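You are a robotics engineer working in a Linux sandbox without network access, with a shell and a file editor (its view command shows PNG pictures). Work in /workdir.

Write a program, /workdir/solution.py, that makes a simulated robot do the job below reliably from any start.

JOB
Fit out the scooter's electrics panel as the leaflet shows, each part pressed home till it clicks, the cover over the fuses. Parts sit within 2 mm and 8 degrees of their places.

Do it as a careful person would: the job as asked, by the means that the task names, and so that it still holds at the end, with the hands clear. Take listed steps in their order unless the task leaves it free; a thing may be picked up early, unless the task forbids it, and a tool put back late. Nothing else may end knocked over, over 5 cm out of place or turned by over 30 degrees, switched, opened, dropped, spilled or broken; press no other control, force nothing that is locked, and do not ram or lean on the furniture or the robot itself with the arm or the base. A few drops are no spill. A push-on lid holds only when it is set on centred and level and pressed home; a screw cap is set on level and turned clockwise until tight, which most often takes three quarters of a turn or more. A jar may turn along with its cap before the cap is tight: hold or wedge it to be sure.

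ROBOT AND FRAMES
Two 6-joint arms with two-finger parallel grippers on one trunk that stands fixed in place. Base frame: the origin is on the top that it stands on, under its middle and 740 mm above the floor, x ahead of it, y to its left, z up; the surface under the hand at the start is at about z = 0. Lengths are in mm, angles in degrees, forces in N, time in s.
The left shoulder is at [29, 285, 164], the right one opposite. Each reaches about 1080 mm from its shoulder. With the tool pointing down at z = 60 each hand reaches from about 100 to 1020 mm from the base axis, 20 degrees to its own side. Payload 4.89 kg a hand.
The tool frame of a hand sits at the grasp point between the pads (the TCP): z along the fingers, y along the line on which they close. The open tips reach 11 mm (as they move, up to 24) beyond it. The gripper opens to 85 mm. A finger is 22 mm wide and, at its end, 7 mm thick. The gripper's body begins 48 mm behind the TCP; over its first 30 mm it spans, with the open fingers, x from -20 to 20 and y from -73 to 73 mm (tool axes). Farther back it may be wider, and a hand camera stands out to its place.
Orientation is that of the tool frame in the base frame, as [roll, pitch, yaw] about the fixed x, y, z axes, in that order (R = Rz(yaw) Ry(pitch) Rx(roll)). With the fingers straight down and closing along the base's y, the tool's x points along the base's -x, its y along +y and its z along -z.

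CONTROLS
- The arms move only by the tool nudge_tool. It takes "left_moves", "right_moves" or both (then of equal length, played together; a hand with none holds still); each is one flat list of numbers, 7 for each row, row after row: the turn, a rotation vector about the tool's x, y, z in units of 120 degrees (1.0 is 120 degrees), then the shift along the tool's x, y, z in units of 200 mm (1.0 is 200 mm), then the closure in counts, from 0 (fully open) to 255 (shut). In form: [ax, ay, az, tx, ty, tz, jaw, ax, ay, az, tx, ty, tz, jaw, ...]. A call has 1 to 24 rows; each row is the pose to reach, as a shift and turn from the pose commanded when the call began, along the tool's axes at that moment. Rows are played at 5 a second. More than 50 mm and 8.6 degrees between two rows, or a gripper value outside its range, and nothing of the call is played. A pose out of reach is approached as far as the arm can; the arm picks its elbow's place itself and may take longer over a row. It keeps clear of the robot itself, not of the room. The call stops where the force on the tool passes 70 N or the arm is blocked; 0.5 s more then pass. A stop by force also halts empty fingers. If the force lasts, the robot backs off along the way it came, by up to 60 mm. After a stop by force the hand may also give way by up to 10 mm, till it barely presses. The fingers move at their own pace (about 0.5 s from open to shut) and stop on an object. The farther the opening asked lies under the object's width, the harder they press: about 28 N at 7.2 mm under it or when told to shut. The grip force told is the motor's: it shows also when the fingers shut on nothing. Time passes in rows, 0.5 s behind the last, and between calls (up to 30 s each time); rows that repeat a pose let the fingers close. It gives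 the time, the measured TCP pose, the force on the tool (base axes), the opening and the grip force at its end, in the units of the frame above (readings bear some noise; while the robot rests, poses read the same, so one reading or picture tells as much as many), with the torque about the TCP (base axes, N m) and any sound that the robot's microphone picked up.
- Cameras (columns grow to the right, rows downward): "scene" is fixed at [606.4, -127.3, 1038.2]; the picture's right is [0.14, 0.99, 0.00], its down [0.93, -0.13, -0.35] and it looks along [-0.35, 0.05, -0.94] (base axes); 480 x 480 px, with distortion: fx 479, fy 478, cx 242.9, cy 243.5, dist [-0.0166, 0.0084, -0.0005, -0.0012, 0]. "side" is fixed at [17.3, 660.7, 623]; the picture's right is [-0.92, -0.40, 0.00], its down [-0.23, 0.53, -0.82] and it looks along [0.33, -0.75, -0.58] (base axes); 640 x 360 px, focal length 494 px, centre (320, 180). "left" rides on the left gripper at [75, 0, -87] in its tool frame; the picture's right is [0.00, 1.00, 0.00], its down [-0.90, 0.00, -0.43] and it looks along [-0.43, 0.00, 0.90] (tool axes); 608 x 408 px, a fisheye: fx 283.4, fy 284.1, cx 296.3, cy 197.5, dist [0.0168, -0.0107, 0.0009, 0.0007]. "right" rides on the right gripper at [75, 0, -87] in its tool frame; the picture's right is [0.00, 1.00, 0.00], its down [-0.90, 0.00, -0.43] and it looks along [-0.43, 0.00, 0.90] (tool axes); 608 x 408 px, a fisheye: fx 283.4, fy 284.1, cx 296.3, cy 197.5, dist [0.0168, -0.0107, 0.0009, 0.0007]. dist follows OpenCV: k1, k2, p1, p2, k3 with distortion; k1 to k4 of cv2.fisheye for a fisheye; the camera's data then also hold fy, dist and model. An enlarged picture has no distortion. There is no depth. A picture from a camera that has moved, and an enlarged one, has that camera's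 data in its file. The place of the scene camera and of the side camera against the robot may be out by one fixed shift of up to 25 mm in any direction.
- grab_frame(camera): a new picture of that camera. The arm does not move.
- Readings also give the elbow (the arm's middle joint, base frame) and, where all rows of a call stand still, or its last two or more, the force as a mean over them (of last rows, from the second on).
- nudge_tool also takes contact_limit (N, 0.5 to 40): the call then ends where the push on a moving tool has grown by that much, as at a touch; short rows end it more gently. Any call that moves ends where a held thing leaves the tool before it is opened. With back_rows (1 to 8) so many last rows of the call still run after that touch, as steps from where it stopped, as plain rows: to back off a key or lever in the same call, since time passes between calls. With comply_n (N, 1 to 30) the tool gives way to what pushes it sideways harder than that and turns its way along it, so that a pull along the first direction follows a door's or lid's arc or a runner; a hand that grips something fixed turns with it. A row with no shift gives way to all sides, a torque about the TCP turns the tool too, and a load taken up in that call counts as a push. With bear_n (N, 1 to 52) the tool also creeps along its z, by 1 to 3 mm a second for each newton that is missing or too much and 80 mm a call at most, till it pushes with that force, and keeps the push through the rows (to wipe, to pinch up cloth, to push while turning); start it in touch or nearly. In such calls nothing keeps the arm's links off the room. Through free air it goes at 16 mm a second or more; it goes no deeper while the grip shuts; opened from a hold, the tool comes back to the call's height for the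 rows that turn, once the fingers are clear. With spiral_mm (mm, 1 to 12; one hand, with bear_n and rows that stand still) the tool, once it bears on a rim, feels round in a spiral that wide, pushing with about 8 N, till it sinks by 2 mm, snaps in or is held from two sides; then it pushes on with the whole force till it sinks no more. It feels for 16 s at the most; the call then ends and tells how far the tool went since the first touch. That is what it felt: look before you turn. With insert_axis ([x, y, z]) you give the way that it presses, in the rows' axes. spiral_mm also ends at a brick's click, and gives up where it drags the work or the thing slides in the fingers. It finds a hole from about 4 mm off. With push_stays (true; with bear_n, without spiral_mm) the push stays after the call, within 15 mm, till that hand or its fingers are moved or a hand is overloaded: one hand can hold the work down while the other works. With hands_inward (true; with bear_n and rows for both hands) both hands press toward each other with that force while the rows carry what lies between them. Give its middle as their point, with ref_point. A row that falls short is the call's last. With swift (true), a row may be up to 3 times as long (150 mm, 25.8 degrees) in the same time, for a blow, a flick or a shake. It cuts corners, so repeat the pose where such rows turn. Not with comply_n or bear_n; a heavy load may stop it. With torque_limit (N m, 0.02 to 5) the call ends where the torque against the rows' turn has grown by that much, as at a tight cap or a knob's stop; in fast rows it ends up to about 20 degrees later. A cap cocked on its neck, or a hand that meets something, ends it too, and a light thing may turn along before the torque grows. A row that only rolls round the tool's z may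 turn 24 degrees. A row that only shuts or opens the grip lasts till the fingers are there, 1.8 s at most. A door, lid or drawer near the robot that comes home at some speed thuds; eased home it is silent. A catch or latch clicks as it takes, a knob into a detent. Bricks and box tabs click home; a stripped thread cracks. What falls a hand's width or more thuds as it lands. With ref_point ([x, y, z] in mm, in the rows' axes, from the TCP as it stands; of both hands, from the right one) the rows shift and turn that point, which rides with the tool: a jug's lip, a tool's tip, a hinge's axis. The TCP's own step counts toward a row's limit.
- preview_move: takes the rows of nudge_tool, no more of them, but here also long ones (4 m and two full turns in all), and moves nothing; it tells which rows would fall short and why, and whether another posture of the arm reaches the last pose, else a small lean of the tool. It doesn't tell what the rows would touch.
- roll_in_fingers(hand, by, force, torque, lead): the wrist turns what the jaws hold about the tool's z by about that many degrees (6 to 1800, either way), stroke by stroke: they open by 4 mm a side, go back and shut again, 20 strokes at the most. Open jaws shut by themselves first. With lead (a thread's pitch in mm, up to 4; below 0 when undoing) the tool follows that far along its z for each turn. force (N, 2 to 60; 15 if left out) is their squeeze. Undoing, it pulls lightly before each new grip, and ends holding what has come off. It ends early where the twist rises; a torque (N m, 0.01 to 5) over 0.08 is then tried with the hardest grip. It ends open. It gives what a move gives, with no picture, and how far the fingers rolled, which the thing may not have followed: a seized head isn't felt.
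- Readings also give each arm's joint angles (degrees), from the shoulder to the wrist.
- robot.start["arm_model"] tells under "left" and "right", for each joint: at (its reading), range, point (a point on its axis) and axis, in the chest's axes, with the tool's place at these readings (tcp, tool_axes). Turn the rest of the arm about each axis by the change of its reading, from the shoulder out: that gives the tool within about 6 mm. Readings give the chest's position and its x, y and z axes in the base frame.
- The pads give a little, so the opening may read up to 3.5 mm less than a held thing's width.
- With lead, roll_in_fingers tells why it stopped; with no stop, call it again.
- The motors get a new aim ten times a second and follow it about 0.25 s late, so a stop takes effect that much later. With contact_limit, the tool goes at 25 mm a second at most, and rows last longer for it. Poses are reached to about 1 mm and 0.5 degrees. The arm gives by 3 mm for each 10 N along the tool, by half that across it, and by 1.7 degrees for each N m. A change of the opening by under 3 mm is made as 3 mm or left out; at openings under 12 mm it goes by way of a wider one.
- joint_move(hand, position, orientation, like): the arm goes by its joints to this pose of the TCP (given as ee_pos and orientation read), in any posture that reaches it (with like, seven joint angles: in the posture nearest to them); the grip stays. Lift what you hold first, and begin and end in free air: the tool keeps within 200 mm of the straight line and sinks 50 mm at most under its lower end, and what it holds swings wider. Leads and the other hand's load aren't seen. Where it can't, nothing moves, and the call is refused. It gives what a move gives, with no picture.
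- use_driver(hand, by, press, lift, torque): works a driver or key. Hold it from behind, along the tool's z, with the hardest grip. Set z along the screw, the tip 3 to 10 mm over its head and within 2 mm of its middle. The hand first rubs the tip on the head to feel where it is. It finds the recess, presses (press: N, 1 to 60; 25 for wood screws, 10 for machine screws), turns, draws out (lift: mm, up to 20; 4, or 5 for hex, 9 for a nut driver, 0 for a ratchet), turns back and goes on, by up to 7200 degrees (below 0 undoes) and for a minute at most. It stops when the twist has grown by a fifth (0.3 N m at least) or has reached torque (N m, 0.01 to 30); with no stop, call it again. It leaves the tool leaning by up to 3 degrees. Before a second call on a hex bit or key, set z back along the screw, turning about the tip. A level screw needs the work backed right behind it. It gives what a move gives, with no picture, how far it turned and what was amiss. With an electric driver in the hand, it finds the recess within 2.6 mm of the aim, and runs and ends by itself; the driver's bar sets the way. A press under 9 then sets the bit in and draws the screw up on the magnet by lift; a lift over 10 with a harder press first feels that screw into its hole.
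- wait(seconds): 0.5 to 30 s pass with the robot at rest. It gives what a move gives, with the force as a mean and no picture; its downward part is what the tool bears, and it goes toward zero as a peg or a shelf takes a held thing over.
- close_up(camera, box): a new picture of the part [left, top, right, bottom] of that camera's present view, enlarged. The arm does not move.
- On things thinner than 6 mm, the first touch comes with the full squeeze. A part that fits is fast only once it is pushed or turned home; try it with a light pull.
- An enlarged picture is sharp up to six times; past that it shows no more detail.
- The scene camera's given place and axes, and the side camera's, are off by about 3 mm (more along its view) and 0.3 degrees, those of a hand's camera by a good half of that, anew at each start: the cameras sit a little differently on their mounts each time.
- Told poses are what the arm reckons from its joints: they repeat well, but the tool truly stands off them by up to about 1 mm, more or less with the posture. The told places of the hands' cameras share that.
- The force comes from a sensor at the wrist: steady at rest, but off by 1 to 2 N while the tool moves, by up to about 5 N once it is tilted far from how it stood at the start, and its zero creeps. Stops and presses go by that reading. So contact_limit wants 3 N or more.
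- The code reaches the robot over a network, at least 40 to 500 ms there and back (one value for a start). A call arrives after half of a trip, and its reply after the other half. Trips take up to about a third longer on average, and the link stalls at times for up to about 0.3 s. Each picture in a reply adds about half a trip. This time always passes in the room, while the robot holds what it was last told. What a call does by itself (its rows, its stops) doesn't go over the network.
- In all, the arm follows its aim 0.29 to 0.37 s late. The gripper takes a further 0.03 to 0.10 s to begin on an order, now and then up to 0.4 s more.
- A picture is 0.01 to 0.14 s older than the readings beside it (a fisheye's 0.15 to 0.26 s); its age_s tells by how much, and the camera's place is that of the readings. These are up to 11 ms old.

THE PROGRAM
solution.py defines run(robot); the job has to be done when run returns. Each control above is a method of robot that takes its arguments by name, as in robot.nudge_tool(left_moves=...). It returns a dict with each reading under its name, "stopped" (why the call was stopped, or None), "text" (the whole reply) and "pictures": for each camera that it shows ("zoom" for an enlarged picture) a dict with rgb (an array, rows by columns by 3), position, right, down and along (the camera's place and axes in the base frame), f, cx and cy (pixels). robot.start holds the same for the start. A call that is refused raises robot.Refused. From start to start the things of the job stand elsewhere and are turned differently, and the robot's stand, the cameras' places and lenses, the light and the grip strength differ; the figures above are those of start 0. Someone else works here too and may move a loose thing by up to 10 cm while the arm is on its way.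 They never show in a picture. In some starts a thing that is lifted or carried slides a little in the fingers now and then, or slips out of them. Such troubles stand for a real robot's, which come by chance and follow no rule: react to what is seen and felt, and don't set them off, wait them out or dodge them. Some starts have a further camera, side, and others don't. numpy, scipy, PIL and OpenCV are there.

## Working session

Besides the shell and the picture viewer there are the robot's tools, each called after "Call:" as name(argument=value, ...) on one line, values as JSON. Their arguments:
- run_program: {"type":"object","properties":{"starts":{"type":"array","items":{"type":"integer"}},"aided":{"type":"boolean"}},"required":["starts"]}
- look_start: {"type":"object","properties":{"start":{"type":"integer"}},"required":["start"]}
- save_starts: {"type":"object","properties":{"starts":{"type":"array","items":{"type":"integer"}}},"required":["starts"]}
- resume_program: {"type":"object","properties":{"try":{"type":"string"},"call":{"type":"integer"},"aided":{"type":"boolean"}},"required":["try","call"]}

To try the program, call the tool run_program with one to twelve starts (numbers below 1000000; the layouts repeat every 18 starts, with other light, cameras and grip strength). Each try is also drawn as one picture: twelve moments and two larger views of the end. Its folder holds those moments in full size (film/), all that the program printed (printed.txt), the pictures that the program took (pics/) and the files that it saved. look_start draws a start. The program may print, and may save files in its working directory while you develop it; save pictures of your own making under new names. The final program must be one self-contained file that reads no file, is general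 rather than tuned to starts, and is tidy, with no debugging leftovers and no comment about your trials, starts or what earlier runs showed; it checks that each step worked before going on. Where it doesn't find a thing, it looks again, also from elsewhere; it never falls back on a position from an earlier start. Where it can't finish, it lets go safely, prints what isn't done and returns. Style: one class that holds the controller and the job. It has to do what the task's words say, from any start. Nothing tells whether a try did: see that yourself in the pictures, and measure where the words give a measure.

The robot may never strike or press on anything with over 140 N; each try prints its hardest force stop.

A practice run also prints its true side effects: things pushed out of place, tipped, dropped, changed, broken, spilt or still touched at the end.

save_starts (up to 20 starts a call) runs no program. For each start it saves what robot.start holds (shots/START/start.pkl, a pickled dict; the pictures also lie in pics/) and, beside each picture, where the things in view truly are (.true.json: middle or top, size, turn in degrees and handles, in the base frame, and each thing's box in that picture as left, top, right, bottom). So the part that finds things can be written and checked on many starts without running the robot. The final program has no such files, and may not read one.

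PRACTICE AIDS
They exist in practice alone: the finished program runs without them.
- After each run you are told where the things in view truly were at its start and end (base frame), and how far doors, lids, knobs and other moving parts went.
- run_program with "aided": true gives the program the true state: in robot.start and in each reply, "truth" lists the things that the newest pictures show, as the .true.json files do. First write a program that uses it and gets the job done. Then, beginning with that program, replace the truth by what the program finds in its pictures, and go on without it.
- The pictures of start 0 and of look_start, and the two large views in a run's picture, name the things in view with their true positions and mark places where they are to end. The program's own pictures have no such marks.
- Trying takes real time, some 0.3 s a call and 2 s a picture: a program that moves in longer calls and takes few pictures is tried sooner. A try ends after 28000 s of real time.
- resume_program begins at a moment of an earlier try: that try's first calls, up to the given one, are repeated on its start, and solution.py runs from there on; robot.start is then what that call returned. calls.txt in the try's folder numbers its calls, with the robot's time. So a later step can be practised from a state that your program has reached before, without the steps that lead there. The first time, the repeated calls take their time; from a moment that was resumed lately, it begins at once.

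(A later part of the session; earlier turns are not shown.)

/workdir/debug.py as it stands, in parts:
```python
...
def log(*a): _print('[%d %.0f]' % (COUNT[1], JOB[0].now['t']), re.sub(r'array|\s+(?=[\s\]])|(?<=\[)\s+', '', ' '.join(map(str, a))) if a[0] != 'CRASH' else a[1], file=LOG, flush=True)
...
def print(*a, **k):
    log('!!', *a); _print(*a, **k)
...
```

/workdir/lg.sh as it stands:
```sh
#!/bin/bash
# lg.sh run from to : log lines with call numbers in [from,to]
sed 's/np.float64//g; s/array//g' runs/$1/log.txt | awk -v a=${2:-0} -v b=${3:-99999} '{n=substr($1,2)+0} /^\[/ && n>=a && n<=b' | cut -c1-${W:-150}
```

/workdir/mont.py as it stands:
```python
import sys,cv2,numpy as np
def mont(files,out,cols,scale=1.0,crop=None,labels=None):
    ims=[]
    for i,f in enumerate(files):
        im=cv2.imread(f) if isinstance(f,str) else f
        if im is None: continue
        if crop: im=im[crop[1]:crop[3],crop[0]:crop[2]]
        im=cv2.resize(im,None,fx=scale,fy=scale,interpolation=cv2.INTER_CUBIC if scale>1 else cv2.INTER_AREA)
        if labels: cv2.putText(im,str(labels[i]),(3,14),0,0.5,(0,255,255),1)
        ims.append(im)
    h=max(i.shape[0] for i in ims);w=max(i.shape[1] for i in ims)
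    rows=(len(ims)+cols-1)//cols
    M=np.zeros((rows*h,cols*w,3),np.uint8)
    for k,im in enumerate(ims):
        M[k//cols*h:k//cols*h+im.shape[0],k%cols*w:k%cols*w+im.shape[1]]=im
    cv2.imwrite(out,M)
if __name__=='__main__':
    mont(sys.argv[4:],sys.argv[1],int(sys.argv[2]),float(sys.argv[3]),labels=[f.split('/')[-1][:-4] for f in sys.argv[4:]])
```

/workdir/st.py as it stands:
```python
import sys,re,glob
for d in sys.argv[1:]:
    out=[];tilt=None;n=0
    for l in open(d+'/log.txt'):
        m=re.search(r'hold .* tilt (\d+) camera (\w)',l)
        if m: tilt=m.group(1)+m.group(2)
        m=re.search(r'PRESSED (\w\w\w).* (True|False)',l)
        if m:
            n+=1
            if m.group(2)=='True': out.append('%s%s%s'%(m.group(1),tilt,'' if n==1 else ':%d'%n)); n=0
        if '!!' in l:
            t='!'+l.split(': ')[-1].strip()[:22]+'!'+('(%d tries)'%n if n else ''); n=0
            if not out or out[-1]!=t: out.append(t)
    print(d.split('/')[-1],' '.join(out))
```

Call:
run_program(starts=[111,113,115,116,117,119,122,123])

```text
start 111: the program ran to its end; ended at 1262 s after 692 calls; force stops 0; side effects: none; picture: runs/016_start111/film.png
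truly, at the start (base frame, mm): starter relay middle [287.0, 334.0, 14.0], turned -5.0 degrees; lamp relay middle [117.0, 182.0, 14.0], turned -54.0 degrees; flasher relay middle [193.0, 305.0, 15.0], turned 11.0 degrees; ignition unit middle [387.0, -95.0, 15.0], turned -56.0 degrees; voltage regulator middle [439.0, -203.0, 16.0], turned 139.0 degrees; diode pack middle [134.0, 318.0, 8.0], turned -156.0 degrees; orange fuse middle [154.0, 9.0, 3.0], turned -79.0 degrees; red fuse middle [184.0, 121.0, 3.0], turned 128.0 degrees; blue fuse middle [92.0, -13.0, 3.0], turned 39.0 degrees; yellow fuse middle [344.0, -230.0, 3.0], turned -68.0 degrees; green fuse middle [445.0, 40.0, 3.0], turned 145.0 degrees; fuse cover middle [497.0, 360.0, 12.0], turned -159.0 degrees; leaflet middle [619.0, 66.0, 133.0], turned -89.0 degrees; fuse block middle [240.0, -140.0, 6.0], turned -90.0 degrees
truly, at the end (base frame, mm): starter relay middle [355.0, 225.0, 42.0], turned -90.0 degrees; lamp relay middle [355.0, 169.0, 43.0], turned -90.0 degrees; flasher relay middle [355.0, 115.0, 44.0], turned 90.0 degrees; ignition unit middle [355.0, 45.0, 39.0], turned 90.0 degrees; voltage regulator middle [280.0, 38.0, 40.0], turned 90.0 degrees; diode pack middle [275.0, 95.0, 39.0], turned 90.0 degrees; orange fuse middle [321.0, 124.0, 27.0], turned -47.0 degrees; red fuse middle [278.0, 199.0, 36.0], turned 12.0 degrees; blue fuse middle [275.0, 177.0, 34.0], turned -90.0 degrees; yellow fuse middle [275.0, 153.0, 34.0], turned 89.0 degrees; green fuse middle [275.0, 129.0, 34.0], turned -89.0 degrees; fuse cover middle [497.0, 360.0, 12.0], turned -159.0 degrees
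flasher relay: it has left the fingers
flasher relay: it is not where it was
green fuse: the fingers did not shut on it
blue fuse: it has left the fingers
red fuse: it has left the fingers
red fuse: it is not to be seen
orange fuse: it has left the fingers
orange fuse: it is not to be seen
red fuse: it is not to be seen
orange fuse: it is not to be seen
Not done: the red fuse is not fitted.
Not done: the orange fuse is not fitted.
Not done: the fuse cover is not fitted.

start 113: the program ran to its end; ended at 966 s after 498 calls; force stops 0; side effects: none; picture: runs/016_start113/film.png
truly, at the start (base frame, mm): starter relay middle [161.0, 1.0, 14.0], turned -16.0 degrees; lamp relay middle [114.0, 215.0, 14.0], turned -135.0 degrees; flasher relay middle [437.0, 479.0, 15.0], turned 142.0 degrees; ignition unit middle [339.0, -141.0, 15.0], turned 138.0 degrees; voltage regulator middle [353.0, -271.0, 16.0], turned -161.0 degrees; diode pack middle [333.0, 300.0, 8.0], turned -102.0 degrees; orange fuse middle [415.0, -289.0, 3.0], turned -127.0 degrees; red fuse middle [80.0, -66.0, 3.0], turned 125.0 degrees; blue fuse middle [435.0, -236.0, 3.0], turned 96.0 degrees; yellow fuse middle [177.0, -255.0, 3.0], turned -6.0 degrees; green fuse middle [153.0, 81.0, 3.0], turned 139.0 degrees; fuse cover middle [452.0, 107.0, 12.0], turned -62.0 degrees; leaflet middle [615.0, -28.0, 133.0], turned -92.0 degrees; fuse block middle [240.0, -190.0, 6.0], turned -90.0 degrees
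truly, at the end (base frame, mm): starter relay middle [355.0, 175.0, 42.0], turned 90.0 degrees; lamp relay middle [355.0, 120.0, 42.0], turned -180.0 degrees; flasher relay middle [355.0, 65.0, 45.0], turned -88.0 degrees; ignition unit middle [355.0, -5.0, 39.0], turned -90.0 degrees; voltage regulator middle [280.0, -12.0, 40.0], turned 90.0 degrees; diode pack middle [275.0, 45.0, 39.0], turned -90.0 degrees; orange fuse middle [275.0, 175.0, 34.0], turned 89.0 degrees; blue fuse middle [275.0, 127.0, 34.0], turned -89.0 degrees; green fuse middle [275.0, 79.0, 34.0], turned 90.0 degrees; fuse cover middle [275.0, 127.0, 36.0], turned -90.0 degrees
blue fuse: it has left the fingers

start 115: the program ran to its end; ended at 1112 s after 521 calls; force stops 0; side effects: none; picture: runs/016_start115/film.png
truly, at the start (base frame, mm): starter relay middle [462.0, 247.0, 14.0], turned 18.0 degrees; lamp relay middle [453.0, 411.0, 14.0], turned -120.0 degrees; flasher relay middle [158.0, 42.0, 15.0], turned 62.0 degrees; ignition unit middle [376.0, -209.0, 15.0], turned -6.0 degrees; voltage regulator middle [493.0, -240.0, 16.0], turned 12.0 degrees; diode pack middle [225.0, 295.0, 8.0], turned -65.0 degrees; orange fuse middle [287.0, -205.0, 3.0], turned 5.0 degrees; red fuse middle [284.0, -259.0, 3.0], turned 93.0 degrees; blue fuse middle [208.0, -148.0, 5.0], turned 74.0 degrees; yellow fuse middle [441.0, -156.0, 3.0], turned 101.0 degrees; green fuse middle [343.0, -379.0, 3.0], turned -105.0 degrees; fuse cover middle [310.0, 231.0, 12.0], turned -169.0 degrees; leaflet middle [638.0, 53.0, 133.0], turned -94.0 degrees
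truly, at the end (base frame, mm): starter relay middle [405.0, 126.0, 43.0], turned 90.0 degrees; lamp relay middle [405.0, 70.0, 42.0], turned -180.0 degrees; flasher relay middle [405.0, 15.0, 45.0], turned -89.0 degrees; ignition unit middle [405.0, -55.0, 39.0], turned -90.0 degrees; voltage regulator middle [330.0, -62.0, 40.0], turned 90.0 degrees; diode pack middle [325.0, -5.0, 38.0], turned -90.0 degrees; orange fuse middle [325.0, 125.0, 34.0], turned 90.0 degrees; red fuse middle [325.0, 101.0, 34.0], turned 91.0 degrees; blue fuse middle [325.0, 77.0, 34.0], turned -90.0 degrees; yellow fuse middle [287.0, -108.0, 10.0], turned 102.0 degrees; green fuse middle [325.0, 29.0, 34.0], turned 90.0 degrees; fuse cover middle [310.0, 231.0, 12.0], turned -169.0 degrees
ignition unit: it is not where it was
yellow fuse: it has left the fingers
yellow fuse: it is not to be seen
blue fuse: it has left the fingers
yellow fuse: it is not to be seen
Not done: the yellow fuse is not fitted.
Not done: the fuse cover is not fitted.

start 116: the program ran to its end; ended at 869 s after 500 calls; force stops 0; side effects: none; picture: runs/016_start116/film.png
truly, at the start (base frame, mm): starter relay middle [106.0, -3.0, 14.0], turned -74.0 degrees; lamp relay middle [199.0, 14.0, 14.0], turned 144.0 degrees; flasher relay middle [640.0, 171.0, 15.0], turned 79.0 degrees; ignition unit middle [345.0, -278.0, 15.0], turned -144.0 degrees; voltage regulator middle [434.0, -227.0, 16.0], turned -97.0 degrees; diode pack middle [480.0, 219.0, 8.0], turned -95.0 degrees; orange fuse middle [428.0, -296.0, 3.0], turned -134.0 degrees; red fuse middle [360.0, -357.0, 3.0], turned -169.0 degrees; blue fuse middle [170.0, -70.0, 3.0], turned 69.0 degrees; yellow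 fuse middle [443.0, -76.0, 3.0], turned -16.0 degrees; green fuse middle [141.0, -274.0, 3.0], turned -23.0 degrees; fuse cover middle [111.0, 137.0, 12.0], turned 129.0 degrees; leaflet middle [602.0, -109.0, 133.0], turned -96.0 degrees
truly, at the end (base frame, mm): starter relay middle [355.0, 75.0, 42.0], turned 90.0 degrees; lamp relay middle [356.0, 20.0, 43.0], turned -180.0 degrees; flasher relay middle [355.0, -35.0, 44.0], turned -90.0 degrees; ignition unit middle [355.0, -105.0, 39.0], turned 90.0 degrees; voltage regulator middle [280.0, -112.0, 40.0], turned 90.0 degrees; diode pack middle [275.0, -55.0, 39.0], turned -91.0 degrees; orange fuse middle [275.0, 75.0, 34.0], turned 90.0 degrees; red fuse middle [275.0, 51.0, 34.0], turned 91.0 degrees; blue fuse middle [275.0, 27.0, 34.0], turned 90.0 degrees; yellow fuse middle [275.0, 3.0, 34.0], turned 91.0 degrees; green fuse middle [275.0, -21.0, 35.0], turned 91.0 degrees; fuse cover middle [275.0, 27.0, 36.0], turned 90.0 degrees
red fuse: it has left the fingers
orange fuse: it has left the fingers

start 117: the program ran to its end; ended at 990 s after 465 calls; force stops 0; side effects: none; picture: runs/016_start117/film.png
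truly, at the start (base frame, mm): starter relay middle [211.0, 59.0, 14.0], turned -96.0 degrees; lamp relay middle [259.0, 301.0, 14.0], turned 8.0 degrees; flasher relay middle [153.0, 354.0, 15.0], turned -89.0 degrees; ignition unit middle [309.0, -174.0, 15.0], turned 173.0 degrees; voltage regulator middle [186.0, 144.0, 16.0], turned 91.0 degrees; diode pack middle [134.0, 80.0, 8.0], turned 165.0 degrees; orange fuse middle [421.0, -308.0, 3.0], turned -26.0 degrees; red fuse middle [84.0, -196.0, 3.0], turned -166.0 degrees; blue fuse middle [252.0, -350.0, 3.0], turned -109.0 degrees; yellow fuse middle [176.0, -140.0, 3.0], turned -84.0 degrees; green fuse middle [291.0, -316.0, 3.0], turned 86.0 degrees; fuse cover middle [386.0, 358.0, 12.0], turned -18.0 degrees; leaflet middle [549.0, 65.0, 133.0], turned -85.0 degrees; fuse block middle [240.0, -190.0, 6.0], turned -90.0 degrees
truly, at the end (base frame, mm): starter relay middle [355.0, 175.0, 42.0], turned 90.0 degrees; lamp relay middle [355.0, 120.0, 42.0], turned -90.0 degrees; flasher relay middle [355.0, 65.0, 44.0], turned 180.0 degrees; ignition unit middle [355.0, -5.0, 39.0], turned -90.0 degrees; voltage regulator middle [280.0, -12.0, 40.0], turned 90.0 degrees; diode pack middle [275.0, 45.0, 38.0], turned 90.0 degrees; orange fuse middle [275.0, 175.0, 34.0], turned 91.0 degrees; red fuse middle [275.0, 151.0, 34.0], turned 90.0 degrees; yellow fuse middle [275.0, 103.0, 35.0], turned 91.0 degrees; fuse cover middle [275.0, 127.0, 36.0], turned 90.0 degrees
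starter relay: it is not where it was

start 119: the program ran to its end; ended at 1184 s after 633 calls; force stops 0; side effects: none; picture: runs/016_start119/film.png
truly, at the start (base frame, mm): starter relay middle [309.0, 316.0, 14.0], turned 128.0 degrees; lamp relay middle [293.0, 423.0, 14.0], turned 3.0 degrees; flasher relay middle [160.0, 206.0, 15.0], turned -112.0 degrees; ignition unit middle [99.0, 37.0, 15.0], turned 51.0 degrees; voltage regulator middle [276.0, -399.0, 16.0], turned 13.0 degrees; diode pack middle [409.0, 114.0, 8.0], turned -157.0 degrees; orange fuse middle [268.0, -342.0, 3.0], turned 36.0 degrees; red fuse middle [164.0, 111.0, 3.0], turned 176.0 degrees; blue fuse middle [449.0, -187.0, 3.0], turned 127.0 degrees; yellow fuse middle [310.0, -132.0, 3.0], turned 34.0 degrees; green fuse middle [176.0, -118.0, 3.0], turned -8.0 degrees; fuse cover middle [446.0, 358.0, 12.0], turned 81.0 degrees; leaflet middle [604.0, 205.0, 133.0], turned -90.0 degrees
truly, at the end (base frame, mm): starter relay middle [355.0, 175.0, 43.0], turned 91.0 degrees; lamp relay middle [355.0, 120.0, 42.0], turned -179.0 degrees; flasher relay middle [355.0, 65.0, 44.0], turned 179.0 degrees; ignition unit middle [355.0, -5.0, 39.0], turned 90.0 degrees; voltage regulator middle [280.0, -12.0, 40.0], turned 90.0 degrees; diode pack middle [275.0, 45.0, 39.0], turned -88.0 degrees; orange fuse middle [350.0, 58.0, 67.0], turned -167.0 degrees; red fuse middle [306.0, 132.0, 27.0], turned 88.0 degrees; blue fuse middle [275.0, 127.0, 34.0], turned 91.0 degrees; yellow fuse middle [275.0, 103.0, 34.0], turned 90.0 degrees; green fuse middle [275.0, 79.0, 35.0], turned 91.0 degrees; fuse cover middle [446.0, 358.0, 12.0], turned 81.0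 degrees
green fuse: it has left the fingers
green fuse: the left arm did not get through
red fuse: it has left the fingers
red fuse: it is not to be seen
orange fuse: it has left the fingers
orange fuse: it is not to be seen
red fuse: it is not to be seen
orange fuse: it is not to be seen
Not done: the red fuse is not fitted.
Not done: the orange fuse is not fitted.
Not done: the fuse cover is not fitted.

start 122: the program ran to its end; ended at 774 s after 451 calls; force stops 0; side effects: none; picture: runs/016_start122/film.png
truly, at the start (base frame, mm): starter relay middle [221.0, 32.0, 14.0], turned 132.0 degrees; lamp relay middle [458.0, 78.0, 14.0], turned 145.0 degrees; flasher relay middle [252.0, 95.0, 15.0], turned -107.0 degrees; ignition unit middle [183.0, -359.0, 15.0], turned 125.0 degrees; voltage regulator middle [383.0, -335.0, 16.0], turned -89.0 degrees; diode pack middle [166.0, 317.0, 8.0], turned 124.0 degrees; orange fuse middle [481.0, -194.0, 3.0], turned 9.0 degrees; red fuse middle [449.0, -334.0, 3.0], turned -130.0 degrees; blue fuse middle [498.0, -33.0, 3.0], turned -171.0 degrees; yellow fuse middle [493.0, -144.0, 3.0], turned 41.0 degrees; green fuse middle [380.0, -233.0, 3.0], turned 92.0 degrees; fuse cover middle [350.0, 309.0, 12.0], turned 99.0 degrees; leaflet middle [659.0, 47.0, 133.0], turned -85.0 degrees; fuse block middle [290.0, -240.0, 6.0], turned -90.0 degrees
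truly, at the end (base frame, mm): starter relay middle [405.0, 125.0, 42.0], turned -90.0 degrees; lamp relay middle [405.0, 70.0, 42.0], turned 0.0 degrees; flasher relay middle [405.0, 14.0, 45.0], turned -88.0 degrees; ignition unit middle [405.0, -55.0, 39.0], turned -90.0 degrees; voltage regulator middle [330.0, -62.0, 40.0], turned 90.0 degrees; diode pack middle [325.0, -5.0, 38.0], turned 90.0 degrees; orange fuse middle [325.0, 125.0, 34.0], turned 91.0 degrees; red fuse middle [325.0, 101.0, 34.0], turned 90.0 degrees; blue fuse middle [325.0, 77.0, 34.0], turned 91.0 degrees; yellow fuse middle [325.0, 53.0, 34.0], turned 90.0 degrees; green fuse middle [325.0, 29.0, 34.0], turned 90.0 degrees; fuse cover middle [325.0, 77.0, 36.0], turned 90.0 degrees
diode pack: it is not where it was

start 123: the program ran to its end; ended at 810 s after 419 calls; force stops 0; side effects: none; picture: runs/016_start123/film.png
truly, at the start (base frame, mm): starter relay middle [114.0, 268.0, 14.0], turned 32.0 degrees; lamp relay middle [216.0, 280.0, 14.0], turned 177.0 degrees; flasher relay middle [262.0, 45.0, 15.0], turned -30.0 degrees; ignition unit middle [425.0, -383.0, 15.0], turned 118.0 degrees; voltage regulator middle [349.0, -473.0, 16.0], turned -148.0 degrees; diode pack middle [511.0, 54.0, 8.0], turned -10.0 degrees; orange fuse middle [137.0, -237.0, 3.0], turned -2.0 degrees; red fuse middle [492.0, -179.0, 3.0], turned 146.0 degrees; blue fuse middle [247.0, -203.0, 3.0], turned -129.0 degrees; yellow fuse middle [448.0, -151.0, 3.0], turned 172.0 degrees; green fuse middle [479.0, -230.0, 3.0], turned -146.0 degrees; fuse cover middle [349.0, 171.0, 12.0], turned 145.0 degrees; leaflet middle [654.0, 37.0, 133.0], turned -88.0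 degrees; fuse block middle [290.0, -340.0, 6.0], turned -90.0 degrees
truly, at the end (base frame, mm): starter relay middle [405.0, 25.0, 42.0], turned 90.0 degrees; lamp relay middle [405.0, -30.0, 43.0], turned 0.0 degrees; flasher relay middle [405.0, -85.0, 44.0], turned 90.0 degrees; ignition unit middle [405.0, -155.0, 39.0], turned 90.0 degrees; voltage regulator middle [330.0, -162.0, 40.0], turned 90.0 degrees; diode pack middle [325.0, -105.0, 38.0], turned 89.0 degrees; red fuse middle [325.0, 1.0, 35.0], turned 90.0 degrees; blue fuse middle [325.0, -23.0, 35.0], turned 90.0 degrees; yellow fuse middle [325.0, -47.0, 34.0], turned 90.0 degrees; green fuse middle [325.0, -71.0, 35.0], turned 89.0 degrees; fuse cover middle [325.0, -23.0, 36.0], turned 90.0 degrees
```

```bash
cd /workdir && python st.py runs/016*; for r in runs/015* runs/016*; do echo == $r; grep -B7 "left the fingers" $r/log.txt | grep -v "  \s*\[" | grep -E "PLAN|shut|hold|reply|left the|panel off|press" | cut -c1-170; done 2>/dev/null | head -120
```

```text
016_start111 sta46l lam46l:2 !it has left the finger! !it is not where it was! fla47l:4 vol0l ign0l dio60l !the fingers did not sh! gre45l yel30l !it has left the finger! blu45t !it has left the finger!(1 tries) !it is not to be seen! !it has left the finger! !it is not to be seen! !the red fuse is not fi! !the orange fuse is not! !the fuse cover is not !
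016_start113 sta46l lam46l fla46l vol0l ign0l dio31l gre30l yel29l !it has left the finger! blu30l red30l ora45l fus0l
016_start115 sta46l lam59t fla46l vol0l !it is not where it was! ign0t dio29l:2 gre30l !it has left the finger! !it is not to be seen! !it has left the finger! blu30l red30l ora30l !it is not to be seen! !the yellow fuse is not! !the fuse cover is not !
016_start116 sta46l lam44l fla46l vol0t ign0l dio59t gre29l yel30l blu29l !it has left the finger! red30l !it has left the finger! ora45l fus0l
016_start117 !it is not where it was! sta46l lam46l fla31l vol1t ign1l dio31l gre30l yel30l blu29l red30l ora30l fus1l
016_start119 sta45l lam46l fla44l:4 vol15t ign15t dio30l !it has left the finger! !the left arm did not g! gre30l yel30l blu29l !it has left the finger! !it is not to be seen! !it has left the finger! !it is not to be seen! !the red fuse is not fi! !the orange fuse is not! !the fuse cover is not !
016_start122 sta60t lam45t fla44l:4 vol0t ign30l !it is not where it was! dio58t gre30l yel30l blu30l red30l ora45t fus0l
016_start123 sta32l lam46l fla45t vol1l ign1l dio61l gre30l yel30l blu30l red30l ora29l fus0t
== runs/015_start100
[226 461] PLAN green fuse ('left', 'direct', 'tilt', 45, 'camera', 'top', 'w', 19.1, 'slack', 13, 3.1) 0.4s
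[235 482] shut 18.9 39.0 F [-0.3 -0.1 -0.2]
[237 484] hold [0.12 -0.41 0.11] [0.01 -0.11 -0.02] score 0.88 share 0.73 tilt 45 camera top
[238 488]  reply stopped in row 15 (left hand): the held thing left the tool; the commanded pose is now the measured one []
[238 488] !! green fuse: it has left the fingers
== runs/015_start101
== runs/015_start102
== runs/015_start103
[422 752] hold [-0.06 -0.03 -0.04] [-0. -0.04 0.01] score 0.93 share 0.77 tilt 30 camera low
[426 761] PLAN yellow fuse ('right', 'direct', 'tilt', 60, 'camera', 'top', 'w', 19.1, 'slack', 13, 2.4) 0.4s
[433 775] shut 18.7 36.1 F [-2.8 -1.4 -1.4]
[435 777] hold [-0.45 -0.09 -0.3] [-0.01 -0.07 0.02] score 0.89 share 0.70 tilt 60 camera top
[436 780]  reply stopped in row 9 (right hand): the held thing left the tool; the commanded pose is now the measured one ['heard: thud']
[436 780] !! yellow fuse: it has left the fingers
[525 934] hold [0.08 -0.45 0.09] [0. 0.56 -0.01] score 0.88 share 0.76 tilt 1 camera low
[529 942] PLAN red fuse ('right', 'direct', 'tilt', 60, 'camera', 'top', 'w', 19.1, 'slack', 13, 2.4) 0.4s
[537 957] shut 18.7 35.4 F [-1.5 -1.3 0.7]
[539 959] hold [-0.04 0.16 -0.01] [0. -0.42 -0.] score 0.89 share 0.72 tilt 60 camera top
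[540 962]  reply stopped in row 10 (right hand): the held thing left the tool; the commanded pose is now the measured one []
[540 962] !! red fuse: it has left the fingers
== runs/015_start104
== runs/015_start107
[273 434] PLAN blue fuse ('right', 'relay', 'tilt', 0, 'camera', 'low', 'w', 19.1, 'slack', 13, 4.5) 4.1s
[281 451] shut 19.2 31.4 F [-0.4 -0.2 0.3]
[283 453] hold [-0.32 -0.1 -0.2] [-0.01 0.54 0.02] score 0.87 share 0.79 tilt 0 camera low
[284 459]  reply stopped in row 6 (right hand): the held thing left the tool; the commanded pose is now the measured one []
[284 459] !! blue fuse: it has left the fingers
== runs/016_start111
[133 227] PLAN flasher relay ('left', 'relay', 'tilt', 30, 'camera', 'low', 'w', 40.5, 'slack', 13, 4.4) 3.3s
[141 246] shut 40.8 33.5 F [1.1 -1.5 -0.7]
[143 247] hold [-0.23 -0.31 -0.15] [-0.15 -1.15 0.18] score 0.70 share 0.68 tilt 30 camera low
[144 253]  reply stopped in row 12 (left hand): the held thing left the tool; the commanded pose is now the measured one []
[144 253] !! flasher relay: it has left the fingers
[396 664] PLAN blue fuse ('left', 'relay', 'tilt', 15, 'camera', 'top', 'w', 19.1, 'slack', 13, 5.6) 3.1s
[402 677] shut 18.8 34.2 F [-1.1 -1. 0.5]
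[404 678] hold [0.07 -0.14 0.06] [-0.01 0.24 0.01] score 0.85 share 0.72 tilt 15 camera top
[406 690]  reply stopped in row 16 (left hand): the held thing left the tool; the commanded pose is now the measured one []
[406 690] !! blue fuse: it has left the fingers
[489 838] hold [1.1 -0.17 0.79] [0. -0.31 -0.] score 0.58 share 0.72 tilt 40 camera low
[490 838] panel off [-0.36 1.16 0.19] 0.13
[491 840] press to [275.16 224.5 56.36] F [2.6 0.5 0.8]
[494 845]  reply stopped in row 4 (right hand): the held thing left the tool; the commanded pose is now the measured one []
[494 845] !! red fuse: it has left the fingers
[552 965]  reply stopped in row 12 (left hand): the force on the tool changed by as much as was asked; the commanded pose now lies on the row's line, as far along as the 
[554 968] PLAN orange fuse ('right', 'direct', 'tilt', 60, 'camera', 'top', 'w', 19.1, 'slack', 13, 2.0) 0.3s
[561 982] shut 18.8 34.1 F [-0.5 1.4 -0.8]
[563 983] hold [-0.08 -0.85 -0.03] [-0. -0.44 0.01] score 0.89 share 0.71 tilt 60 camera top
[564 989]  reply stopped in row 23 (right hand): the held thing left the tool; the commanded pose is now the measured one []
[564 989] !! orange fuse: it has left the fingers
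== runs/016_start113
[344 673]  reply stopped in row 11 (right hand): the force on the tool changed by as much as was asked; the commanded pose now lies on the row's line, as far along as the
[346 676] PLAN blue fuse ('right', 'direct', 'tilt', 60, 'camera', 'top', 'w', 19.1, 'slack', 13, 2.5) 0.3s
[354 690] shut 18.9 35.7 F [-1.9 2. -2.6]
[356 691] hold [-0.01 0.27 0.] [-0.01 -0.35 0.01] score 0.74 share 0.72 tilt 60 camera top
[357 696]  reply stopped in row 15 (right hand): the held thing left the tool; the commanded pose is now the measured one ['heard: thud']
[357 696] !! blue fuse: it has left the fingers
== runs/016_start115
[273 545] PLAN yellow fuse ('right', 'direct', 'tilt', 60, 'camera', 'top', 'w', 19.1, 'slack', 13, 2.5) 0.3s
[281 563] shut 18.9 31.5 F [1.8 -0.1 1.2]
[283 565] hold [0.69 -0.01 0.52] [0.02 -0.26 -0.03] score 0.89 share 0.72 tilt 60 camera top
[284 569]  reply stopped in row 11 (right hand): the held thing left the tool; the commanded pose is now the measured one []
[284 569] !! yellow fuse: it has left the fingers
[339 690]  reply stopped in row 13 (right hand): the force on the tool changed by as much as was asked; the commanded pose now lies on the row's line, as far along as the
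[341 693] PLAN blue fuse ('left', 'direct', 'tilt', 60, 'camera', 'top', 'w', 19.1, 'slack', 13, 2.7) 0.3s
[351 717] shut 18.9 31.7 F [4.1 -0.7 -0.2]
[353 718] hold [0.09 -0.07 0.09] [0.01 -0.64 -0.02] score 0.90 share 0.72 tilt 60 camera top
[354 724]  reply stopped in row 19 (left hand): the held thing left the tool; the commanded pose is now the measured one ['heard: thud']
[354 724] !! blue fuse: it has left the fingers
== runs/016_start116
[366 645] PLAN red fuse ('right', 'relay', 'tilt', 0, 'camera', 'top', 'w', 19.1, 'slack', 13, 4.6) 3.4s
[374 662] shut 18.9 27.8 F [0.1 0.6 3.]
[376 664] hold [-0.35 0.13 -0.21] [0. 0.71 0.] score 0.83 share 0.76 tilt 0 camera low
[377 669]  reply stopped in row 7 (right hand): the held thing left the tool; the commanded pose is now the measured one []
[377 669] !! red fuse: it has left the fingers
[437 765] PLAN orange fuse ('right', 'relay', 'tilt', 0, 'camera', 'top', 'w', 19.1, 'slack', 13, 3.8) 3.7s
[445 783] shut 18.9 27.8 F [1. 0.9 0.9]
[447 784] hold [0.07 -0.09 0.05] [-0. 0.28 0.01] score 0.84 share 0.76 tilt 0 camera low
[448 791]  reply stopped in row 15 (right hand): the held thing left the tool; the commanded pose is now the measured one []
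[448 791] !! orange fuse: it has left the fingers
== runs/016_start117
== runs/016_start119
[281 477] PLAN green fuse ('right', 'direct', 'tilt', 60, 'camera', 'top', 'w', 19.1, 'slack', 13, 2.8) 0.3s
[288 492] shut 18.8 34.5 F [1.7 -2.3 3.1]
[290 493] hold [0.17 0.24 0.14] [-0.02 -0.78 0.03] score 0.80 share 0.72 tilt 60 camera top
[291 500]  reply stopped in row 22 (right hand): the held thing left the tool; the commanded pose is now the measured one ['heard: thud, thud']
[291 500] !! green fuse: it has left the fingers
[429 759]  reply stopped in row 12 (left hand): the force on the tool changed by as much as was asked; the commanded pose now lies on the row's line, as far along as the 
[431 762] PLAN red fuse ('right', 'direct', 'tilt', 60, 'camera', 'top', 'w', 19.1, 'slack', 13, 2.5) 0.3s
[440 779] shut 18.8 34.6 F [-0.7 -3.8 0.9]
[442 781] hold [0.63 -0.1 0.48] [0.02 -0.5 -0.02] score 0.88 share 0.72 tilt 60 camera top
[443 787]  reply stopped in row 24 (right hand): the held thing left the tool; the commanded pose is now the measured one []
[443 787] !! red fuse: it has left the fingers
[499 902]  reply stopped in row 10 (right hand): the force on the tool changed by as much as was asked; the commanded pose now lies on the row's line, as far along as the
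[501 904] PLAN orange fuse ('right', 'direct', 'tilt', 60, 'camera', 'top', 'w', 19.1, 'slack', 13, 1.8) 0.3s
[509 918] shut 18.8 34.9 F [0.4 -0.4 0.9]
[511 919] hold [0.6 -0.21 0.44] [-0.02 -0.43 0.04] score 0.79 share 0.72 tilt 60 camera top
[513 927]  reply stopped in row 6 (right hand): the held thing left the tool; the commanded pose is now the measured one []
[513 927] !! orange fuse: it has left the fingers
== runs/016_start122
== runs/016_start123
```

View /workdir/runs/016_start111/film.png

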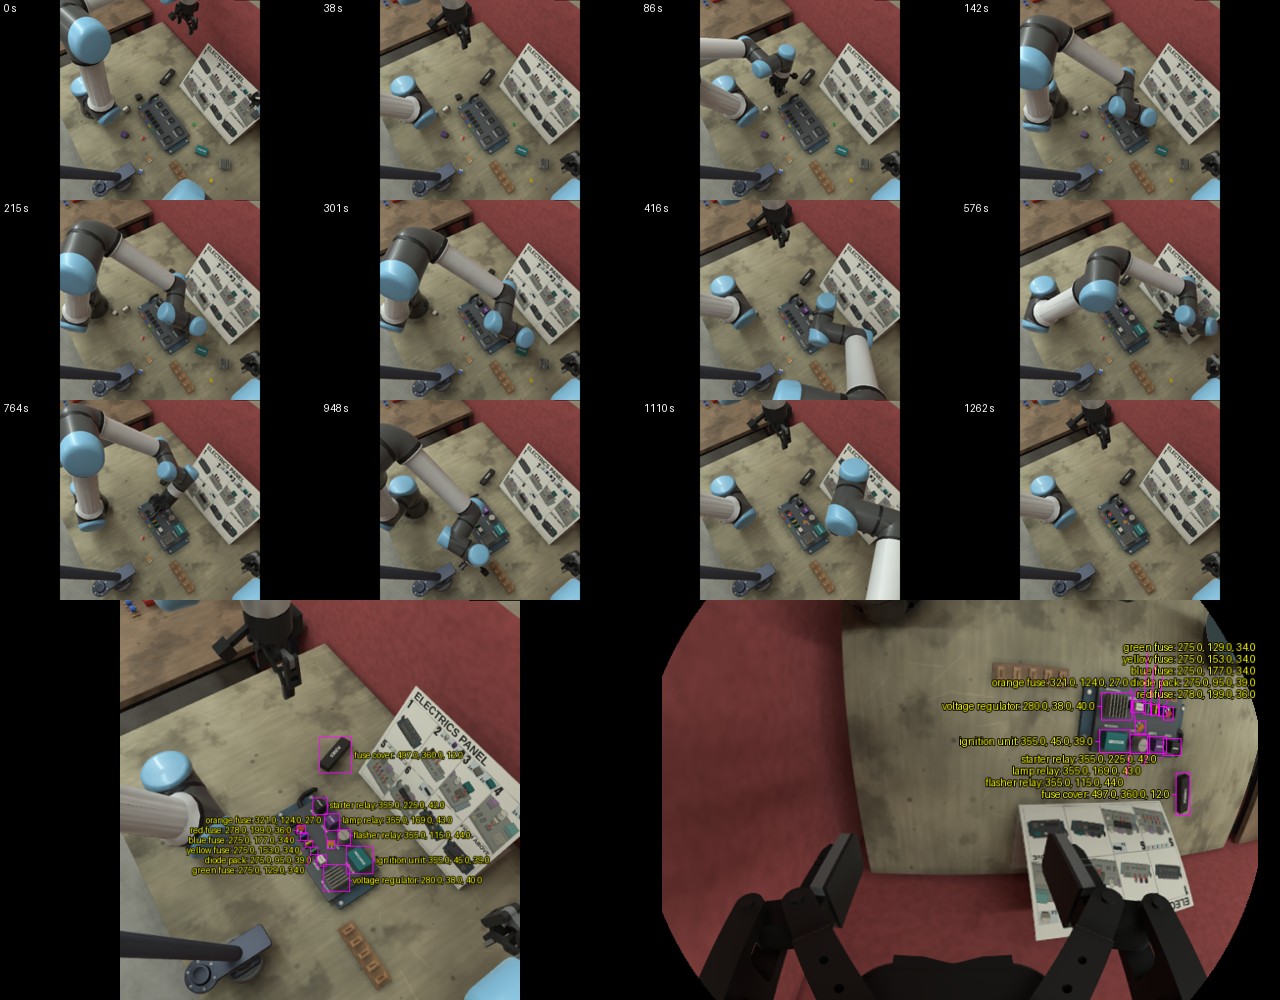

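```bash
cd /workdir && cat > sl.py <<'EOF'
import sys,re,numpy as np
for d in sys.argv[1:]:
    out=[];name=None;k=0
    for l in open(d+'/log.txt'):
        m=re.search(r"PLAN (\w+) \w+ \('(\w+)', '(\w+)', 'tilt', (\d+), 'camera', '(\w+)', 'w', ([\d.]+)",l)
        if m: name=m.groups()
        if ' shut ' in l: k=0; t0=int(l.split()[1][:-1]); g=l.split()[4]
        m=re.search(r'hold \[(.*?)\] \[(.*?)\] score (\S+)',l)
        if m:
            k+=1
            if k==2:
                a=np.array(m.group(1).split(),float); r=np.array(m.group(2).split(),float)
                s='%s%s%s'%(name[0][:3],name[3],name[2][0])
                if np.linalg.norm(a)>0.8 or np.linalg.norm(r)>2.5 or float(m.group(3))<0.6: s+='<%.1f %.0fdeg s%s>'%(np.linalg.norm(a),np.linalg.norm(r),m.group(3))
                out.append(s)
        if 'left the fingers' in l: out.append('%s%s%s!OUT(%ds)'%(name[0][:3],name[3],name[2][0],int(l.split()[1][:-1])-t0))
    print(d.split('/')[-1],g,' '.join(out))
EOF
python sl.py runs/015* runs/016*
```

```text
015_start100 38.6 sta30d<1.0 9deg s0.59> lam30d<1.0 0deg s0.82> fla30d vol0d ign0d dio30r<0.8 0deg s0.87> dio60d<1.4 1deg s0.82> gre45d!OUT(6s) gre0r gre60d yel45d blu0r blu60d blu60d red0r red60d ora30r ora60d fus0d
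015_start101 31.6 sta45d<1.2 0deg s0.78> lam15r<0.9 0deg s0.89> lam45d fla15r<1.0 1deg s0.77> fla16r fla16r fla60d<1.2 1deg s0.74> vol15d ign15d dio30r<1.2 1deg s0.75> dio60d gre60d yel0r yel60d blu60d red0r<0.9 0deg s0.87> red60d ora15r ora60d<1.0 0deg s0.93> fus0d
015_start102 36.6 sta45d<0.8 0deg s0.79> lam45d fla30d vol0d ign0d dio60d<1.1 1deg s0.71> gre45d gre60d yel45d<1.3 0deg s0.89> blu0r blu60d<0.8 0deg s0.52> red0r red60d ora45d fus0d
015_start103 35.6 sta45d<0.9 1deg s0.83> lam15r<0.8 0deg s0.81> lam45d<1.2 0deg s0.83> fla30d<1.3 1deg s0.65> fla45d<1.5 0deg s0.77> vol15d ign0d dio30d gre60d yel30r yel60d!OUT(5s) yel45d blu60d red0r red60d!OUT(5s) red60d ora15r ora60d fus0d
015_start104 29.9 sta30d lam15r lam45d
015_start107 31.1 sta45d lam30d<0.8 1deg s0.77> fla30d vol30d ign0d dio60d gre60d yel0r yel60d blu0r!OUT(8s) blu60d red45d ora60d fus30d<1.7 0deg s0.75>
016_start111 34.1 sta15r sta45d lam15r lam45d fla30r!OUT(7s) fla45d<0.9 1deg s0.78> vol0d ign0d<0.8 1deg s0.80> dio30r dio30d gre0r gre45d yel60d<1.0 0deg s0.90> blu15r!OUT(13s) blu45d<0.0 0deg s0.37> red0r red60d<0.8 11deg s0.77> red60d!OUT(25s) ora15r ora60d!OUT(7s)
016_start113 36.0 sta0r<0.9 1deg s0.57> sta45d<0.9 0deg s0.80> lam30r lam45d<0.8 0deg s0.86> fla45d<1.1 0deg s0.88> vol0d ign0d dio0r<0.8 1deg s0.74> dio60d<1.1 0deg s0.87> gre0r gre60d<0.9 0deg s0.92> yel45r yel60d blu0r blu60d!OUT(6s) blu0r blu60d<1.2 0deg s0.64> red15r red60d<1.2 11deg s0.72> ora45d fus0d<0.9 0deg s0.67>
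016_start115 32.0 sta45d lam30d fla0r fla45d vol0d ign0d dio30r dio60d gre60d yel60d!OUT(6s) blu60d blu60d!OUT(7s) blu0r blu60d red0r red60d ora0r ora60d
016_start116 27.6 sta15r sta45d<0.8 0deg s0.83> lam45d<1.3 0deg s0.79> fla15r<1.2 0deg s0.81> fla45d<1.0 1deg s0.77> vol0d ign0d dio30d<1.5 0deg s0.79> gre45r gre45r gre60d yel0r yel60d blu0r blu60d red0r!OUT(7s) red60d red0r<0.9 0deg s0.89> red60d ora0r!OUT(8s) ora45d fus0d
016_start117 32.9 sta0r sta45d lam15r lam45d<0.8 1deg s0.88> fla60r fla59d<1.8 0deg s0.68> vol0d ign0d dio0r dio60d gre15r gre60d yel60d blu60d red60d ora0r ora60d fus0d
016_start119 34.9 sta45d lam15r lam45d<1.6 0deg s0.87> fla15r fla47d<1.1 0deg s0.73> vol15d ign15d dio30r<0.9 0deg s0.75> dio60d gre60d!OUT(8s) gre0r<0.3 0deg s0.48> gre60d yel0r yel60d blu60d red0r red60d!OUT(8s) ora15r ora60d!OUT(9s)
016_start122 29.8 sta30d lam30r lam45d fla0r<0.8 0deg s0.73> fla45d<0.6 1deg s0.58> vol0d ign30d dio30d<1.1 1deg s0.90> gre60d yel60d<1.3 0deg s0.92> blu0r blu60d red0r red60d ora45d fus0d
016_start123 35.9 sta60d<1.5 0deg s0.82> lam45d<1.1 0deg s0.85> fla44d<0.9 0deg s0.76> vol0d ign0d dio30d gre0r gre60d yel0r<0.0 0deg s0.35> yel60d blu0r blu60d red0r red60d ora45r ora60d fus0d<1.1 1deg s0.77>
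```

```bash
cd /workdir && ls runs/016_start116 | grep -v -E "^[dvs][0-9]" ; sed -n 372,380p runs/016_start116/calls.txt | cut -c1-400; ./lg.sh 016_start116 366 392
```

```text
calls.txt
film
film.png
log.txt
pics
printed.txt
solution.py
372 659.6 s nudge_tool
373 660.7 s nudge_tool
374 662.2 s nudge_tool
375 663.6 s nudge_tool
376 663.7 s close_up
377 669.4 s nudge_tool
378 670.5 s nudge_tool
379 672.2 s nudge_tool
380 672.3 s grab_frame
[366 645] SEAT blue fuse True score 0.86 share 1.00 off [0.93 -1.32 0.22]
[366 645] PLAN red fuse ('right', 'relay', 'tilt', 0, 'camera', 'top', 'w', 19.1, 'slack', 13, 4.6) 3.4s
[368 654] track [351.66 -358.94 2.6] moved [1.27 0.21] score 0.95 edges 0.91 up [0. 1. -0.]
[374 662] shut 18.9 27.8 F [0.1 0.6 3.]
[376 664] hold [-0.35 0.13 -0.21] [0. 0.71 0.] score 0.83 share 0.76 tilt 0 camera low
[377 669]  reply stopped in row 7 (right hand): the held thing left the tool; the commanded pose is now the measured one []
[377 669] !! red fuse: it has left the fingers
[378 670] FIND red fuse
[381 672] identify True [299. -315.] 9 [('red fuse', 0.9)] (([289.2, -306.4, 2.6]), 0.0, 1.0)
[381 672] PLAN red fuse ('right', 'direct', 'tilt', 60, 'camera', 'top', 'w', 19.1, 'slack', 13, 2.5) 0.2s
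[383 676] track [288.99 -306.57 2.6] moved [0.27 0.24] score 0.95 edges 0.91 up [0. 1. 0.]
[389 684] shut 18.9 27.5 F [-1.3 2.2 -2.6]
[391 686] hold [0.12 0.44 0.1] [-0.02 -0.22 0.03] score 0.90 share 0.72 tilt 60 camera top
```

```bash
cd /workdir && cat dev.py; ./lg.sh 016_start111 470 495; grep -n -i "fuse" start0/pics/000_scene.json | head -3; ls shots | head -30
```

```text
import pickle,glob,time,sys,json
open('/tmp/all.py','w').write(''.join(open(f).read() for f in sorted(glob.glob('/workdir/src/[a-h]_*.py')))); exec(compile(open('/tmp/all.py').read(),'/tmp/all.py','exec'))
from mont import mont
np.set_printoptions(precision=2,suppress=True,linewidth=170)
def shots(path): return pickle.load(open(path+'/shots.pkl','rb'))
def bgr(a): return np.ascontiguousarray(a[...,::-1])
def old_blinds(tool,opening):
    return placed(tool,finger_solids(opening)+[box((40,130,45),-93),box((75,75,60),-150)])
def prep(v):
    if not hasattr(v,'blinds'): v.blinds=hand_blinds(v.tool,v.opening)
    return v
def draw(v,solids,pose,blinds=(),im=None,col=(0,255,0),crop=None,size=300):
    im=bgr(v.rgb).copy() if im is None else im
    e=outline(v,solids,pose,blinds)
    if crop:
        c=project(v,apply(pose,solids[0].centre)); r=crop*scale_at(v,pose[:3,3]); k=size/2/r
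        M=np.array([[k,0,size/2-k*c[0]],[0,k,size/2-k*c[1]]]); im=cv2.warpAffine(im,M,(size,size),flags=cv2.INTER_CUBIC); px=e.pixels*k+M[:,2]
    else: px=e.pixels
    for p,w in zip(px,e.weights): cv2.circle(im,tuple(np.round(p*16).astype(int)),14,col if w>.9 else (255,255,0),-1,cv2.LINE_AA,4)
    return im
RUNS={int(p.split('start')[1]):p for p in glob.glob('/workdir/runs/00[67]_start*')}
def vw(run,n):
    v=pickle.load(open('/workdir/runs/%s/v%03d.pkl'%(run,n),'rb')); v.rgb=cv2.imdecode(v.rgb,1); return v
def gam(im,g=0.6): return np.uint8(255*(im/255.)**g)
def job(run,n):
    J=PanelJob.__new__(PanelJob); vars(J).update(pickle.load(open('/workdir/runs/%s/s%03d.pkl'%(run,n),'rb'))); return J
[470 812] track [337.25 -119.63 2.6] moved [1.87 0.22] score 0.94 edges 0.89 up [0. 1. 0.]
[476 820] shut 18.4 33.6 F [-0.2 2.1 -1.3]
[478 822] hold [1.08 -0.74 0.8] [0.01 -0.39 -0.01] score 0.88 share 0.71 tilt 60 camera top
[481 829] hold [-0.61 0.03 -0.44] [-0.01 10.61 0.01] score 0.77 share 0.72 tilt 30 camera low
[482 829] panel off [-0.43 1.01 -0.08] 0.13
[483 831] press to [274.91 223.37 54.65] F [3. 0.7 -0.2]
[484 833]  [274.9 224.1 63.5] F [1.4 0.2 11.1] op 18.4
[485 834]  [274.9 226.5 62.] F [1. 6.3 18.7] op 18.8
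[486 836]  [274.9 226.3 62.2] F [2.7 5.6 8.9] op 18.8
[486 836] PRESSED red fuse False
[489 838] hold [1.1 -0.17 0.79] [0. -0.31 -0.] score 0.58 share 0.72 tilt 40 camera low
[490 838] panel off [-0.36 1.16 0.19] 0.13
[491 840] press to [275.16 224.5 56.36] F [2.6 0.5 0.8]
[492 842]  [275.4 224.6 62.6] F [2.8 0.6 3.5] op 18.4
[493 843]  [275.1 226. 61.7] F [2.4 2.8 11.5] op 18.8
[494 845]  reply stopped in row 4 (right hand): the held thing left the tool; the commanded pose is now the measured one []
[494 845]  [274.9 228. 57.5] F [2.9 1.9 1.2] op 0.0
[494 845] !! red fuse: it has left the fingers
[495 846] FIND red fuse
0
1
10
11
12
13
14
15
16
17
2
3
4
5
6
7
8
9
```

```bash
cd /workdir && R=runs/016_start111; python mont.py /tmp/m.png 3 1 $R/d478* $R/d481* $R/d489* $(ls runs/016_start113/d*hold_red* | tail -3); ls $R/d40[0-9]* $R/d41* $R/d42* | head -30
```

```text
runs/016_start111/d404_hold_blue_fuse.jpg
runs/016_start111/d427_id_blue_fuse.jpgls: cannot access 'runs/016_start111/d41*': No such file or directory
```

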